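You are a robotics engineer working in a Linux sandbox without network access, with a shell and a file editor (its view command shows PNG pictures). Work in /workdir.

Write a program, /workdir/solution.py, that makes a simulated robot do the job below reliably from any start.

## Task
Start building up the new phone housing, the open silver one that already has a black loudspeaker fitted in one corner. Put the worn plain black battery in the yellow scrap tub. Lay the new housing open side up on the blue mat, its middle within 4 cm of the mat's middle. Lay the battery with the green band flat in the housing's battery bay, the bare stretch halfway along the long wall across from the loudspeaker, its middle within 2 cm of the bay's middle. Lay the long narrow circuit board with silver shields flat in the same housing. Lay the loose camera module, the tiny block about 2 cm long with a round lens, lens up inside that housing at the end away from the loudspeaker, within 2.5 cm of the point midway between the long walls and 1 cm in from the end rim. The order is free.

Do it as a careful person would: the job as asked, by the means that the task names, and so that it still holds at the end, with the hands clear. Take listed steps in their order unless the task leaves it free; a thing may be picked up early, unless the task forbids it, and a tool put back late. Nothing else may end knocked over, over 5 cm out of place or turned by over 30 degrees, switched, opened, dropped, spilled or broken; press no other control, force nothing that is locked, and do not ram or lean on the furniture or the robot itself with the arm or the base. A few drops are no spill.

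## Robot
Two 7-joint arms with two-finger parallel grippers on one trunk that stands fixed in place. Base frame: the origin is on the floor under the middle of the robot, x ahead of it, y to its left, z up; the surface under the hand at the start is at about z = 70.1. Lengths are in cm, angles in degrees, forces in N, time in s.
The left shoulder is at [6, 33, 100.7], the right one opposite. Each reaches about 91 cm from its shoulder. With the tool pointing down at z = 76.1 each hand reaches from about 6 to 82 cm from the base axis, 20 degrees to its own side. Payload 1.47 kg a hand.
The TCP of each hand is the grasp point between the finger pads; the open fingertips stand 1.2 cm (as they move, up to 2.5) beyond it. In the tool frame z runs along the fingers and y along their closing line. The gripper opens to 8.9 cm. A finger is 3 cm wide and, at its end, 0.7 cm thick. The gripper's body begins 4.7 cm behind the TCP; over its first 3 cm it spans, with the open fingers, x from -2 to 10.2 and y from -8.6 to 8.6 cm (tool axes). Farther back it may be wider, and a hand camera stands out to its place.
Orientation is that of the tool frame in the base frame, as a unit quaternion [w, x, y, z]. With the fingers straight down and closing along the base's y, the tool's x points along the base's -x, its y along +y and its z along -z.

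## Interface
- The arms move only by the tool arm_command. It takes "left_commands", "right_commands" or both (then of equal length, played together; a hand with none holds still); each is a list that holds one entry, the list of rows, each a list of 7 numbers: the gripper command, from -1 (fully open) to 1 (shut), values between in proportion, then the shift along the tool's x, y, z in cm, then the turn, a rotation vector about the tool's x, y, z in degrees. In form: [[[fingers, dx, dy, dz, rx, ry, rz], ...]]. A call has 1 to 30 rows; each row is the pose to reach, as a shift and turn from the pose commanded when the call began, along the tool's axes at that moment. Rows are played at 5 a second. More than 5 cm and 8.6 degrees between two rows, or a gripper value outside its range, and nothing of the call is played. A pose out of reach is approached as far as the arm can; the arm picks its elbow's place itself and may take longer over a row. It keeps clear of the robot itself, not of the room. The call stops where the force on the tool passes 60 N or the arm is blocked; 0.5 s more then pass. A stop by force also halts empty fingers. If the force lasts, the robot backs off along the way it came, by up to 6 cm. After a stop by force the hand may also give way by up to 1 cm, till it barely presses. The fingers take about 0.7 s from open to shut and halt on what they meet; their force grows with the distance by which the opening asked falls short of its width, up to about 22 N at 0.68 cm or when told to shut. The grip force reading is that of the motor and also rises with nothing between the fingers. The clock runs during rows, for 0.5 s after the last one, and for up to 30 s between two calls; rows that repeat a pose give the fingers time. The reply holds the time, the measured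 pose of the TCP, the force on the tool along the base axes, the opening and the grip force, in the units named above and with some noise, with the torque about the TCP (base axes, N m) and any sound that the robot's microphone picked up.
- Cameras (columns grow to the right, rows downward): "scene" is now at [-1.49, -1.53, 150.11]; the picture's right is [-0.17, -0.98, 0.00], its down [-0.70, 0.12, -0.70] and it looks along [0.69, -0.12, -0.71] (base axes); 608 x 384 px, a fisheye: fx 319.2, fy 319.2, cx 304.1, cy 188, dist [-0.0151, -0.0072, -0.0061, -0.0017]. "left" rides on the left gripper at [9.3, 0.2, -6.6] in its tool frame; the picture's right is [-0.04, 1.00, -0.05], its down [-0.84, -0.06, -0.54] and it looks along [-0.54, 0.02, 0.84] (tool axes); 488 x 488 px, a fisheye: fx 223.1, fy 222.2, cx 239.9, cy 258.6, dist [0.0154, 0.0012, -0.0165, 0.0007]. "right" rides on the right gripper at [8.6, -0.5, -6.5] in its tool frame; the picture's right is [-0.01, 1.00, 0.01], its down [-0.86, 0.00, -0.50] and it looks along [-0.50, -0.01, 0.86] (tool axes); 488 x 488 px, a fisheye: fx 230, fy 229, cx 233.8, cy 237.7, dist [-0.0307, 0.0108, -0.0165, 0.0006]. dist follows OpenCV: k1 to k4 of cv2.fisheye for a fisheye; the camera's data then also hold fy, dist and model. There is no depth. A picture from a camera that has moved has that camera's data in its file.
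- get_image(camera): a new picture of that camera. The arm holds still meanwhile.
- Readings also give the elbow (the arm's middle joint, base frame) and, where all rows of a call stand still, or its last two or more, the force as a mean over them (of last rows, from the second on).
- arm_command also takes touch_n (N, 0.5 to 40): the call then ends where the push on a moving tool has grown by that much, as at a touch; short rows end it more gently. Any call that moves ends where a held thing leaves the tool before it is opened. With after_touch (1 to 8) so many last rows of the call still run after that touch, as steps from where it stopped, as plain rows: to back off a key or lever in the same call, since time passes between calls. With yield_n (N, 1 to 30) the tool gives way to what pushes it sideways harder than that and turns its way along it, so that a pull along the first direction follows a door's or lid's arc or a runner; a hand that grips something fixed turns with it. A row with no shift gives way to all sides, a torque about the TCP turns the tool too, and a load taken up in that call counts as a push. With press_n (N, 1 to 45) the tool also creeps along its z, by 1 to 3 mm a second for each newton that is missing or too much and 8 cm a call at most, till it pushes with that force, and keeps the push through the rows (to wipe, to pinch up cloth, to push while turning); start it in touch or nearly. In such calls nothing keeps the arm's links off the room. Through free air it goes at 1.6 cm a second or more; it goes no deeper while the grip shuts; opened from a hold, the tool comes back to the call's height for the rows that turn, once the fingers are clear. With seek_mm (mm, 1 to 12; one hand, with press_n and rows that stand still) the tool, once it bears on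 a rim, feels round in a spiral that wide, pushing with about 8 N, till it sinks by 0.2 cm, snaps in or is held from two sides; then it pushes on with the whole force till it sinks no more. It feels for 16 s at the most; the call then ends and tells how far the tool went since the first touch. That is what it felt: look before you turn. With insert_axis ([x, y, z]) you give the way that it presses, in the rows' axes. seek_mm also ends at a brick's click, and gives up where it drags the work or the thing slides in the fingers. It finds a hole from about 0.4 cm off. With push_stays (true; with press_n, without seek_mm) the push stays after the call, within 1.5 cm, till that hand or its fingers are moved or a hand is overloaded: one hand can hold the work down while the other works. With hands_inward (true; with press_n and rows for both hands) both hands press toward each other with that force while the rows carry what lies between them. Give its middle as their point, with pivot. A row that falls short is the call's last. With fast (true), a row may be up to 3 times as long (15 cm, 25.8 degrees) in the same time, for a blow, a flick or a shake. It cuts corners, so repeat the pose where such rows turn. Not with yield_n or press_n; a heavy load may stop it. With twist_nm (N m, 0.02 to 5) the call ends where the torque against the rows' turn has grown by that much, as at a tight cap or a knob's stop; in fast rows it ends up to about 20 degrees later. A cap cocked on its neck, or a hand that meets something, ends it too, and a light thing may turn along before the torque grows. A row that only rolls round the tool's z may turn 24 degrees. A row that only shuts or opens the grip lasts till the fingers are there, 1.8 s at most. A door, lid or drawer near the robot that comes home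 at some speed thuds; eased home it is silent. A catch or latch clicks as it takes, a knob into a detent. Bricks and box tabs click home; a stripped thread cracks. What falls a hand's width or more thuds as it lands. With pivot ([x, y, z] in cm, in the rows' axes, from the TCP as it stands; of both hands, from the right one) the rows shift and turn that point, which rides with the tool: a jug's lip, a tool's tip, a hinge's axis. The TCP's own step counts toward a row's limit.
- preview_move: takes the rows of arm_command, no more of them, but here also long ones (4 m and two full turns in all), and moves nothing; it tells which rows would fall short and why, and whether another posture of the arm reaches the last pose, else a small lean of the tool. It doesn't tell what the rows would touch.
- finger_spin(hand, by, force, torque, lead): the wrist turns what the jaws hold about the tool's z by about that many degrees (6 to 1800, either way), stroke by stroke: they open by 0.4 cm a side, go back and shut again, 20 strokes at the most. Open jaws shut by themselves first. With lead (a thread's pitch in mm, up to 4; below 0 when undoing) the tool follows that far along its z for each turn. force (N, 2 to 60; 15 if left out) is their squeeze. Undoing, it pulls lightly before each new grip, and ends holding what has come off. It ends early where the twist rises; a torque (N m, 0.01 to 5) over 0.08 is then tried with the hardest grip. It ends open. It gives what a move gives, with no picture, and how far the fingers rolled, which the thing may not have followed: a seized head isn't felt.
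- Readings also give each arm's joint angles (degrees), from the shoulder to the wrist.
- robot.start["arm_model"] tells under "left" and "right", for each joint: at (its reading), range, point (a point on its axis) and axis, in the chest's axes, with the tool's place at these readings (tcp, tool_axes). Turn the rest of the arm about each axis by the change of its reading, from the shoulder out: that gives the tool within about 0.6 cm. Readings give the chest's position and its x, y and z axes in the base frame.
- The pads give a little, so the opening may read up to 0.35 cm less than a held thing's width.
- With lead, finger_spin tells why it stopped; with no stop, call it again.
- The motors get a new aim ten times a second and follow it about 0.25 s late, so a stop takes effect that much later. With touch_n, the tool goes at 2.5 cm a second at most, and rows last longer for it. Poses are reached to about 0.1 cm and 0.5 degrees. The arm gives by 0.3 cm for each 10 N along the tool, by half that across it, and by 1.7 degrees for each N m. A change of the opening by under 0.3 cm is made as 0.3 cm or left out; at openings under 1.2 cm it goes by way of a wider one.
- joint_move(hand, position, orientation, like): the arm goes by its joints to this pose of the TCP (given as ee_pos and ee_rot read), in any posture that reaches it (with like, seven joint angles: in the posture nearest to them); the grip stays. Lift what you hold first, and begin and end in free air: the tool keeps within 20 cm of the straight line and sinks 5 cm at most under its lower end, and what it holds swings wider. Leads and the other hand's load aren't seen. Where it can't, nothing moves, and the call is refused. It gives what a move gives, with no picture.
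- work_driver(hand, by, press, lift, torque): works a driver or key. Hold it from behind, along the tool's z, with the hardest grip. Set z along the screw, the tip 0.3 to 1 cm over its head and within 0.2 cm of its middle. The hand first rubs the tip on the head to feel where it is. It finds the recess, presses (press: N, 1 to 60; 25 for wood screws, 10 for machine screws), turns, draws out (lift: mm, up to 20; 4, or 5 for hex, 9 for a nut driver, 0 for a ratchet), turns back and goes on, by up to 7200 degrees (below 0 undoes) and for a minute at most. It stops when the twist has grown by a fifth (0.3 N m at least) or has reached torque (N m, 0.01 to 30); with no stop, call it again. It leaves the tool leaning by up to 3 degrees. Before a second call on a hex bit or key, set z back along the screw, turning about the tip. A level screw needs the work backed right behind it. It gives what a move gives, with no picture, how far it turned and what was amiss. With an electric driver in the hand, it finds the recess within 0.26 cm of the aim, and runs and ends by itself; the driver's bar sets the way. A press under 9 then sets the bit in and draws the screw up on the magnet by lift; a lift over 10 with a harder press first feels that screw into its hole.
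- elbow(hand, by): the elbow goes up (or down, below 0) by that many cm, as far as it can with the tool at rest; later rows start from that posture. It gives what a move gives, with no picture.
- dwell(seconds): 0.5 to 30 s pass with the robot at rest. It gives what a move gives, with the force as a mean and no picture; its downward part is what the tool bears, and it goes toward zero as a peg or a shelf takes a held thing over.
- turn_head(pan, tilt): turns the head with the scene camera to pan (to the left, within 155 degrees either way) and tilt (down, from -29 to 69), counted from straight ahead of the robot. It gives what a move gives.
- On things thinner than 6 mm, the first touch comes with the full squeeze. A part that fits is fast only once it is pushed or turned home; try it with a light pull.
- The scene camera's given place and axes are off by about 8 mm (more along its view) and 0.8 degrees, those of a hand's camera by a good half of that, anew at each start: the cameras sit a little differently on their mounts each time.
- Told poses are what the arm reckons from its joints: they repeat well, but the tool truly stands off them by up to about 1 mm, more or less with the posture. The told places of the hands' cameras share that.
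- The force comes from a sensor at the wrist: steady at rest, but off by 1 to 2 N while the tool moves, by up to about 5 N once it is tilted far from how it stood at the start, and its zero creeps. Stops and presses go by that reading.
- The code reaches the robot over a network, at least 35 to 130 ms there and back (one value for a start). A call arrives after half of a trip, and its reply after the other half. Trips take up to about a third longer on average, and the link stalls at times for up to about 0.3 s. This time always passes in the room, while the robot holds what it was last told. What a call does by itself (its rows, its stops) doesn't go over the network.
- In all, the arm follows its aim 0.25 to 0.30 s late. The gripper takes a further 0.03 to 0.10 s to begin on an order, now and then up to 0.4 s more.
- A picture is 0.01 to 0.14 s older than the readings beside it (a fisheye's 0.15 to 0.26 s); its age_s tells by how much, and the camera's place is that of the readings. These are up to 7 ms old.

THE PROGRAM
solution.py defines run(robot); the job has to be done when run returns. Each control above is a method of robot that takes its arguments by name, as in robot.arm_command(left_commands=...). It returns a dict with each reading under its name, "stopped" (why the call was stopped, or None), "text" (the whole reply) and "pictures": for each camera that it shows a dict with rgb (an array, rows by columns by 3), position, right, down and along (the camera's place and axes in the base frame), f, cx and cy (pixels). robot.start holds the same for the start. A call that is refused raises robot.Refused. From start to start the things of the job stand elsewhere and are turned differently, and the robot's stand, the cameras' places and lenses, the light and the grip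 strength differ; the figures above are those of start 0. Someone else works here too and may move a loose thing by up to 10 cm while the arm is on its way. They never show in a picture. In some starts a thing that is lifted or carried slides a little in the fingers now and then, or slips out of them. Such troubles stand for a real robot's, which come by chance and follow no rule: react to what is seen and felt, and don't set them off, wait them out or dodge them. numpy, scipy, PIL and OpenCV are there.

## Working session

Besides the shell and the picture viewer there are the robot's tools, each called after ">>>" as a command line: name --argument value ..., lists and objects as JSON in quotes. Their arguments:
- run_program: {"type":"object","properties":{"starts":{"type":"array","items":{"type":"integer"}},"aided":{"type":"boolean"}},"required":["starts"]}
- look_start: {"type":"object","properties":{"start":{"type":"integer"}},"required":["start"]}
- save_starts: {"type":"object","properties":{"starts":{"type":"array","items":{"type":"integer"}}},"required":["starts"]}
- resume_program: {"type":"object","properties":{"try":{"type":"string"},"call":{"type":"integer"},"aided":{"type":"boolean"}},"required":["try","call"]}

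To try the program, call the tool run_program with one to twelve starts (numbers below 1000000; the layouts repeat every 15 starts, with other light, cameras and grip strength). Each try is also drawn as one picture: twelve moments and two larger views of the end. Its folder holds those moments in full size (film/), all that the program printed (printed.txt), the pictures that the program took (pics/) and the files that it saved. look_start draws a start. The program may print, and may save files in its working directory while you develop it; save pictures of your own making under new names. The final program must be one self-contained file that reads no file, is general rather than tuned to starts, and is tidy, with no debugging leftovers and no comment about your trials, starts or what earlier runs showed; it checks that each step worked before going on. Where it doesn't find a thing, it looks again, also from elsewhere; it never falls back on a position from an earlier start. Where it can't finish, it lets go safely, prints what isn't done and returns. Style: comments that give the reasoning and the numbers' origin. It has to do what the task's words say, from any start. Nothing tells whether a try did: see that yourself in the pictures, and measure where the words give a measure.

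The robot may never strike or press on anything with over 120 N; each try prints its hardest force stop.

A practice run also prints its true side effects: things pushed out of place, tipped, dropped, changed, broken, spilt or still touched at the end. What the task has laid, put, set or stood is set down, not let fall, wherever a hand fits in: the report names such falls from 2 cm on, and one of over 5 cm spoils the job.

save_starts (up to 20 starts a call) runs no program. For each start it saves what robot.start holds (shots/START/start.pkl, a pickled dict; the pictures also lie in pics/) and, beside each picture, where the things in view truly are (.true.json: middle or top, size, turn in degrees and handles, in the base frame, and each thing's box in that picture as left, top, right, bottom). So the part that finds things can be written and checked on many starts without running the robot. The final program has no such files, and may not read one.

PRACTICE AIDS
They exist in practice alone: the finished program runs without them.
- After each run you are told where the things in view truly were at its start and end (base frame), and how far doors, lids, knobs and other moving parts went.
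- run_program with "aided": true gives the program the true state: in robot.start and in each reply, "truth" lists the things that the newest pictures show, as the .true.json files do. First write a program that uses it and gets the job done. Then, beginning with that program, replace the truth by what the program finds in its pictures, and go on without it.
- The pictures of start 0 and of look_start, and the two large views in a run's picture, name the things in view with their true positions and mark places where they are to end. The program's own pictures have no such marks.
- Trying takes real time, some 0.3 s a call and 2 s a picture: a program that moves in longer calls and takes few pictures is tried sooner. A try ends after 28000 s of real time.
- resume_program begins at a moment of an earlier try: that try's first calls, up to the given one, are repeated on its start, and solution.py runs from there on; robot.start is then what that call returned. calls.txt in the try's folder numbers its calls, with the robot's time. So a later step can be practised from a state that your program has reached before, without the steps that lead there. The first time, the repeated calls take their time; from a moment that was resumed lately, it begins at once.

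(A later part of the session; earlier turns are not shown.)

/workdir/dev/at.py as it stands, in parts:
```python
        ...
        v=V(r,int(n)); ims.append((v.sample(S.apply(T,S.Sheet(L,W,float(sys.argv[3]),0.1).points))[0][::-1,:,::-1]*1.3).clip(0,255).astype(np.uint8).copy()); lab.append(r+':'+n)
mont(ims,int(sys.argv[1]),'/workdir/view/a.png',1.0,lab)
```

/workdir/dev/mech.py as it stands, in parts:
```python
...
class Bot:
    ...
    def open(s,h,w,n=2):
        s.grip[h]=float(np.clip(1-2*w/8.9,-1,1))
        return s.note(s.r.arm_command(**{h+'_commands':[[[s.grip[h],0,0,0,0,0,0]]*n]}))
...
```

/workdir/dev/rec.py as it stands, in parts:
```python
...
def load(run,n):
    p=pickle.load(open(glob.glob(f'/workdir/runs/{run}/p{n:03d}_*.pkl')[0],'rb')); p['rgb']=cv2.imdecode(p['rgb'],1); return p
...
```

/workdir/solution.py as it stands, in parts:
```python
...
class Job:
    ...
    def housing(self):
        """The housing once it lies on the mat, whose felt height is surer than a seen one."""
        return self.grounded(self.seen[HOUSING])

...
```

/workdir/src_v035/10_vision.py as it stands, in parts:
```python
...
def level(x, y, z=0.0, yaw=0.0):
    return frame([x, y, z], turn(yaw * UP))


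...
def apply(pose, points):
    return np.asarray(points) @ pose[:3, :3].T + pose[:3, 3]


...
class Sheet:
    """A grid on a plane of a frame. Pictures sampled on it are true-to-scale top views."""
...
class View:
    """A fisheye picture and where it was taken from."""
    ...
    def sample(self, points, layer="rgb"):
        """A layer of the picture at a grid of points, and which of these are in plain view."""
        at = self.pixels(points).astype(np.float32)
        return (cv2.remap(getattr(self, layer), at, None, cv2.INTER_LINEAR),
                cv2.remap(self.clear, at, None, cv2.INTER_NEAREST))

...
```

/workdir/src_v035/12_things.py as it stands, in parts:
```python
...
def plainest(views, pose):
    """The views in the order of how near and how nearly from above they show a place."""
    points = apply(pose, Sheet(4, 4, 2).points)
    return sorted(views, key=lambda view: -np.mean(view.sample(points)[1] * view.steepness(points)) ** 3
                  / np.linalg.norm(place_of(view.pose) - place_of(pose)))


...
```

```bash
cd /workdir && cp solution.py solution_v036.py; ls runs/036_start307 runs/036_start307/film | head -40; ls runs/036_start307/pics | tail -16; python3 - <<'EOF'
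import numpy as np
# start: worn, tub, housing(x,y,z,yaw), mat, battery, bay, board, module  (copied from the run's true end lists)
D={300:((88.0,-29.4,70.7),(87.9,-29.3,70.5),(53.4,14.6,70.7,-163),(53.7,14.6),(54.5,15.8,70.6),(54.5,15.5),(52.6,11.9,70.7),(54.9,9.6,70.7)),
301:((68.3,-29.2,70.4),(68.2,-29.3,70.2),(46.4,11.4,70.4,-166),(46.5,12.0),(47.3,12.9,70.4),(47.5,12.3),(45.5,8.9,70.5),(47.4,6.6,70.5)),
302:((65.7,-21.5,71.2),(65.7,-21.5,71.0),(47.4,11.4,71.2,-168),(47.6,11.3),(48.5,12.4,71.1),(48.6,12.2),(46.4,8.8,71.2),(48.5,6.5,71.2)),
303:((74.6,-20.2,70.8),(74.6,-20.2,70.6),(54.0,14.0,70.8,-168),(54.3,13.9),(55.0,15.3,70.7),(55.2,14.8),(52.9,11.5,70.8),(55.1,9.2,70.8)),
304:((68.7,-35.1,71.3),(68.8,-35.0,71.1),(49.3,3.7,71.4,-173),(49.6,4.0),(50.5,4.8,71.3),(50.5,4.4),(48.1,1.3,71.4),(49.9,-1.2,71.4)),
305:((65.2,-37.8,71.8),(65.2,-37.7,71.7),(51.4,5.2,71.9,-170),(51.4,5.5),(52.6,6.5,71.8),(52.5,6.1),(50.2,2.9,71.9),(52.0,0.4,71.9)),
306:((56.1,-38.4,70.4),(56.2,-38.3,70.2),(45.7,0.0,70.4,-175),(46.0,0.0),(46.8,1.1,70.3),(46.9,0.7),(44.5,-2.5,70.4),(46.1,-5.0,70.4)),
307:((78.3,-28.6,70.9),(np.nan,)*3,(51.6,12.4,70.9,-167),(52.2,12.8),(52.5,13.6,70.9),(52.7,13.3),(50.5,9.8,71.0),(52.8,7.5,71.0)),
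308:((63.8,-28.8,71.5),(63.8,-28.8,71.4),(41.6,14.0,71.6,-165),(41.4,14.4),(42.6,15.4,71.5),(42.7,14.9),(40.7,11.4,71.6),(42.7,9.4,71.6)),
309:((66.3,-18.0,71.6),(66.3,-18.0,71.4),(46.3,18.8,71.6,-162),(46.5,18.9),(47.3,20.0,71.5),(47.4,19.8),(45.6,16.2,71.6),(47.8,14.0,71.6))}
d=lambda a,b:np.hypot(a[0]-b[0],a[1]-b[1])
for s,(w,t,h,m,b,bay,l,c) in D.items():
    a=np.radians(h[3]+90); u=np.array([np.cos(a),np.sin(a)]); v=np.array([-u[1],u[0]]); L=lambda p:(round((np.array(p[:2])-h[:2])@u,1),round((np.array(p[:2])-h[:2])@v,1))
    print(s,'worn-tub %.1f  housing-mat %.1f  battery-bay %.1f  module-spot %.1f'%(d(w,t),d(h,m),d(b,bay),d(c,np.array(h[:2])+6.9*u)),'board u,v %.1f %.1f'%L(l))
EOF
```

```text
runs/036_start307:
calls.txt
film
film.png
pics
printed.txt
solution.py

runs/036_start307/film:
00_0s.png
01_24s.png
02_53s.png
03_86s.png
04_121s.png
05_158s.png
06_196s.png
07_249s.png
08_318s.png
09_416s.png
10_543s.png
11_636s.png
403_left.json
403_left.png
406_left.json
406_left.png
410_right.json
410_right.png
413_right.json
413_right.png
417_right.json
417_right.png
421_left.json
421_left.png
424_left.json
424_left.png
427_left.json
427_left.png
300 worn-tub 0.1  housing-mat 0.3  battery-bay 0.3  module-spot 1.7 board u,v 2.3 -1.6
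301 worn-tub 0.1  housing-mat 0.6  battery-bay 0.6  module-spot 2.0 board u,v 2.2 -1.5
302 worn-tub 0.0  housing-mat 0.2  battery-bay 0.2  module-spot 1.9 board u,v 2.3 -1.5
303 worn-tub 0.0  housing-mat 0.3  battery-bay 0.5  module-spot 2.0 board u,v 2.2 -1.6
304 worn-tub 0.1  housing-mat 0.4  battery-bay 0.4  module-spot 2.0 board u,v 2.2 -1.5
305 worn-tub 0.1  housing-mat 0.3  battery-bay 0.4  module-spot 2.1 board u,v 2.1 -1.6
306 worn-tub 0.1  housing-mat 0.3  battery-bay 0.4  module-spot 1.9 board u,v 2.4 -1.4
307 worn-tub nan  housing-mat 0.7  battery-bay 0.4  module-spot 1.9 board u,v 2.3 -1.7
308 worn-tub 0.0  housing-mat 0.4  battery-bay 0.5  module-spot 2.2 board u,v 2.3 -1.5
309 worn-tub 0.0  housing-mat 0.2  battery-bay 0.2  module-spot 1.9 board u,v 2.3 -1.5
```

View /workdir/runs/036_start307/film.png

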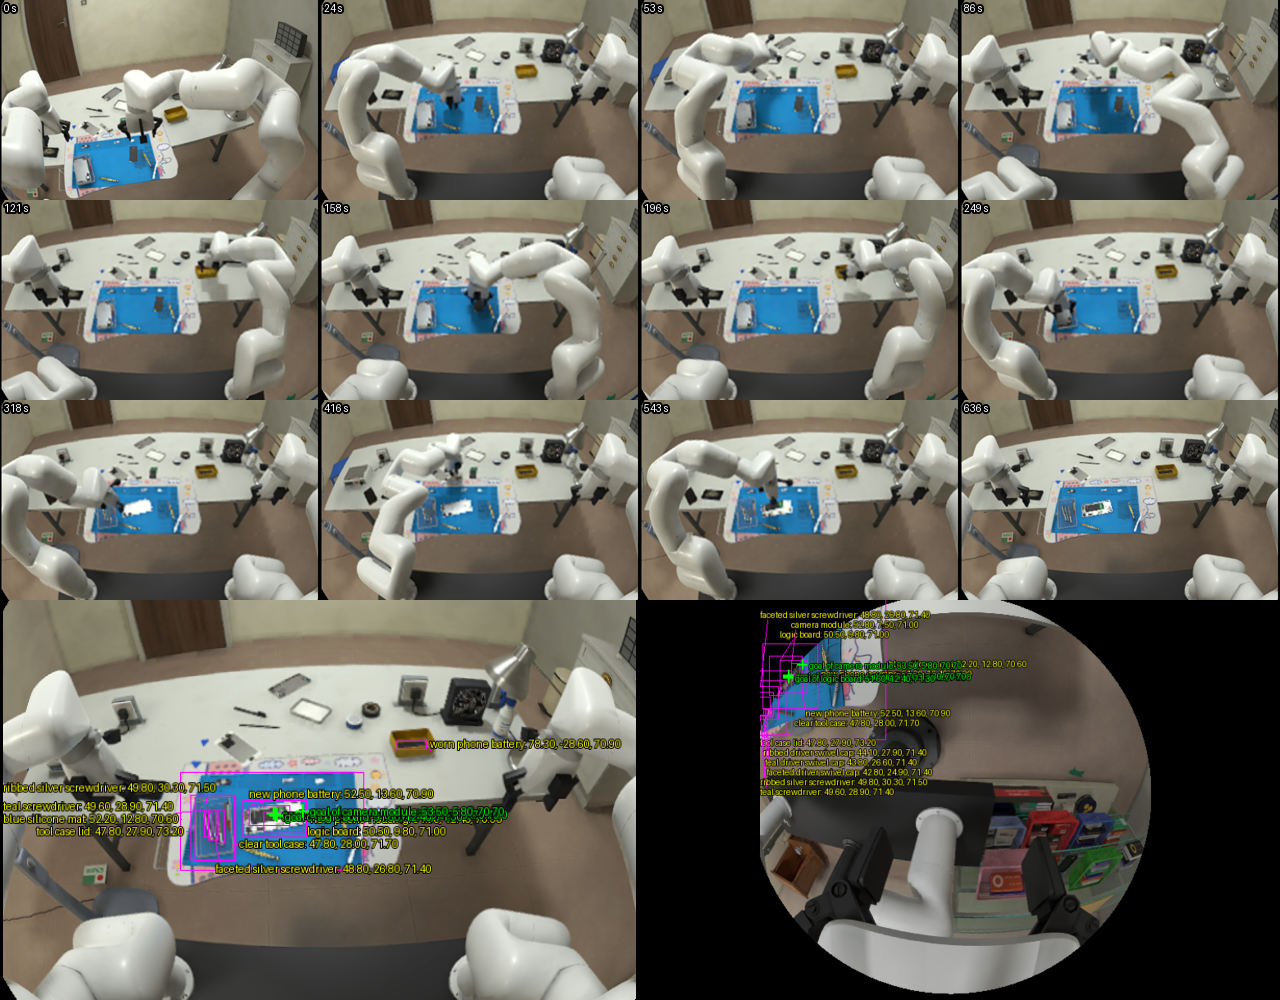

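```bash
cd /workdir && cat runs/036_start307/pics/421_left.json | head -c 600; echo; cat > dev/endv.py <<'EOF'
import sys,glob,json,numpy as np,cv2,importlib.util
from PIL import Image
sp=importlib.util.spec_from_file_location('S','/workdir/solution_v036.py'); S=importlib.util.module_from_spec(sp); sys.modules['S']=S; sp.loader.exec_module(S)
def view(p):
    j=json.load(open(p[:-4]+'.json')); j['rgb']=np.array(Image.open(p).convert('RGB')); j.setdefault('f',j.get('fx')); return S.View('c',j)
tiles=[]
for arg in sys.argv[1:]:
    run,rest=arg.split(':'); hx,hy,hz,yaw,wx,wy,wz,wyaw=map(float,rest.split(','))
    ps=sorted(glob.glob(f'/workdir/runs/{run}/pics/*_[lr]*.png'))[-9:]; vs=[view(p) for p in ps]
    H=S.level(hx,hy,hz,yaw+90); W=S.level(wx,wy,wz+1,wyaw+90)
    a=S.plainest(vs[-3:],H)[0].sample(S.apply(H,S.Sheet(18,10,0.04).points))[0][::-1]
    b=S.plainest(vs,W)[0].sample(S.apply(W,S.Sheet(22,14,0.088).points))[0][::-1]
    b=cv2.resize(np.rot90(b).copy(),(160,a.shape[0]))
    t=np.ascontiguousarray(np.hstack([a,b]).clip(0,255).astype(np.uint8)); cv2.putText(t,run[-3:],(4,16),0,0.55,(255,255,0),2); tiles.append(t)
while len(tiles)%2: tiles.append(0*tiles[0])
Image.fromarray(np.vstack([np.hstack(tiles[i:i+2]) for i in range(0,len(tiles),2)])).save('/workdir/view/a.png')
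EOF
python3 dev/endv.py 036_start300:53.4,14.6,70.7,-163,88,-29.4,70.7,104 036_start301:46.4,11.4,70.4,-166,68.3,-29.2,70.4,141 036_start302:47.4,11.4,71.2,-168,65.7,-21.5,71.2,-67 036_start303:54,14,70.8,-168,74.6,-20.2,70.8,23 036_start304:49.3,3.7,71.4,-173,68.7,-35.1,71.3,79 036_start305:51.4,5.2,71.9,-170,65.2,-37.8,71.8,-101 036_start306:45.7,0,70.4,-175,56.1,-38.4,70.4,60 036_start307:51.6,12.4,70.9,-167,78.3,-28.6,70.9,9 036_start308:41.6,14,71.6,-165,63.8,-28.8,71.5,137 036_start309:46.3,18.8,71.6,-162,66.3,-18,71.6,-21
```

```text
{"position": [54.54, 11.84, 86.97], "right": [-0.3675, -0.9299, 0.0176], "down": [-0.8952, 0.3588, 0.2641], "along": [-0.2519, 0.0813, -0.9643], "f": 238.3, "cx": 244.3, "cy": 255.5, "fy": 237.4, "dist": [-0.0169, 0.0124, -0.0149, -0.0002], "model": "fisheye", "age_s": 0.223}
```

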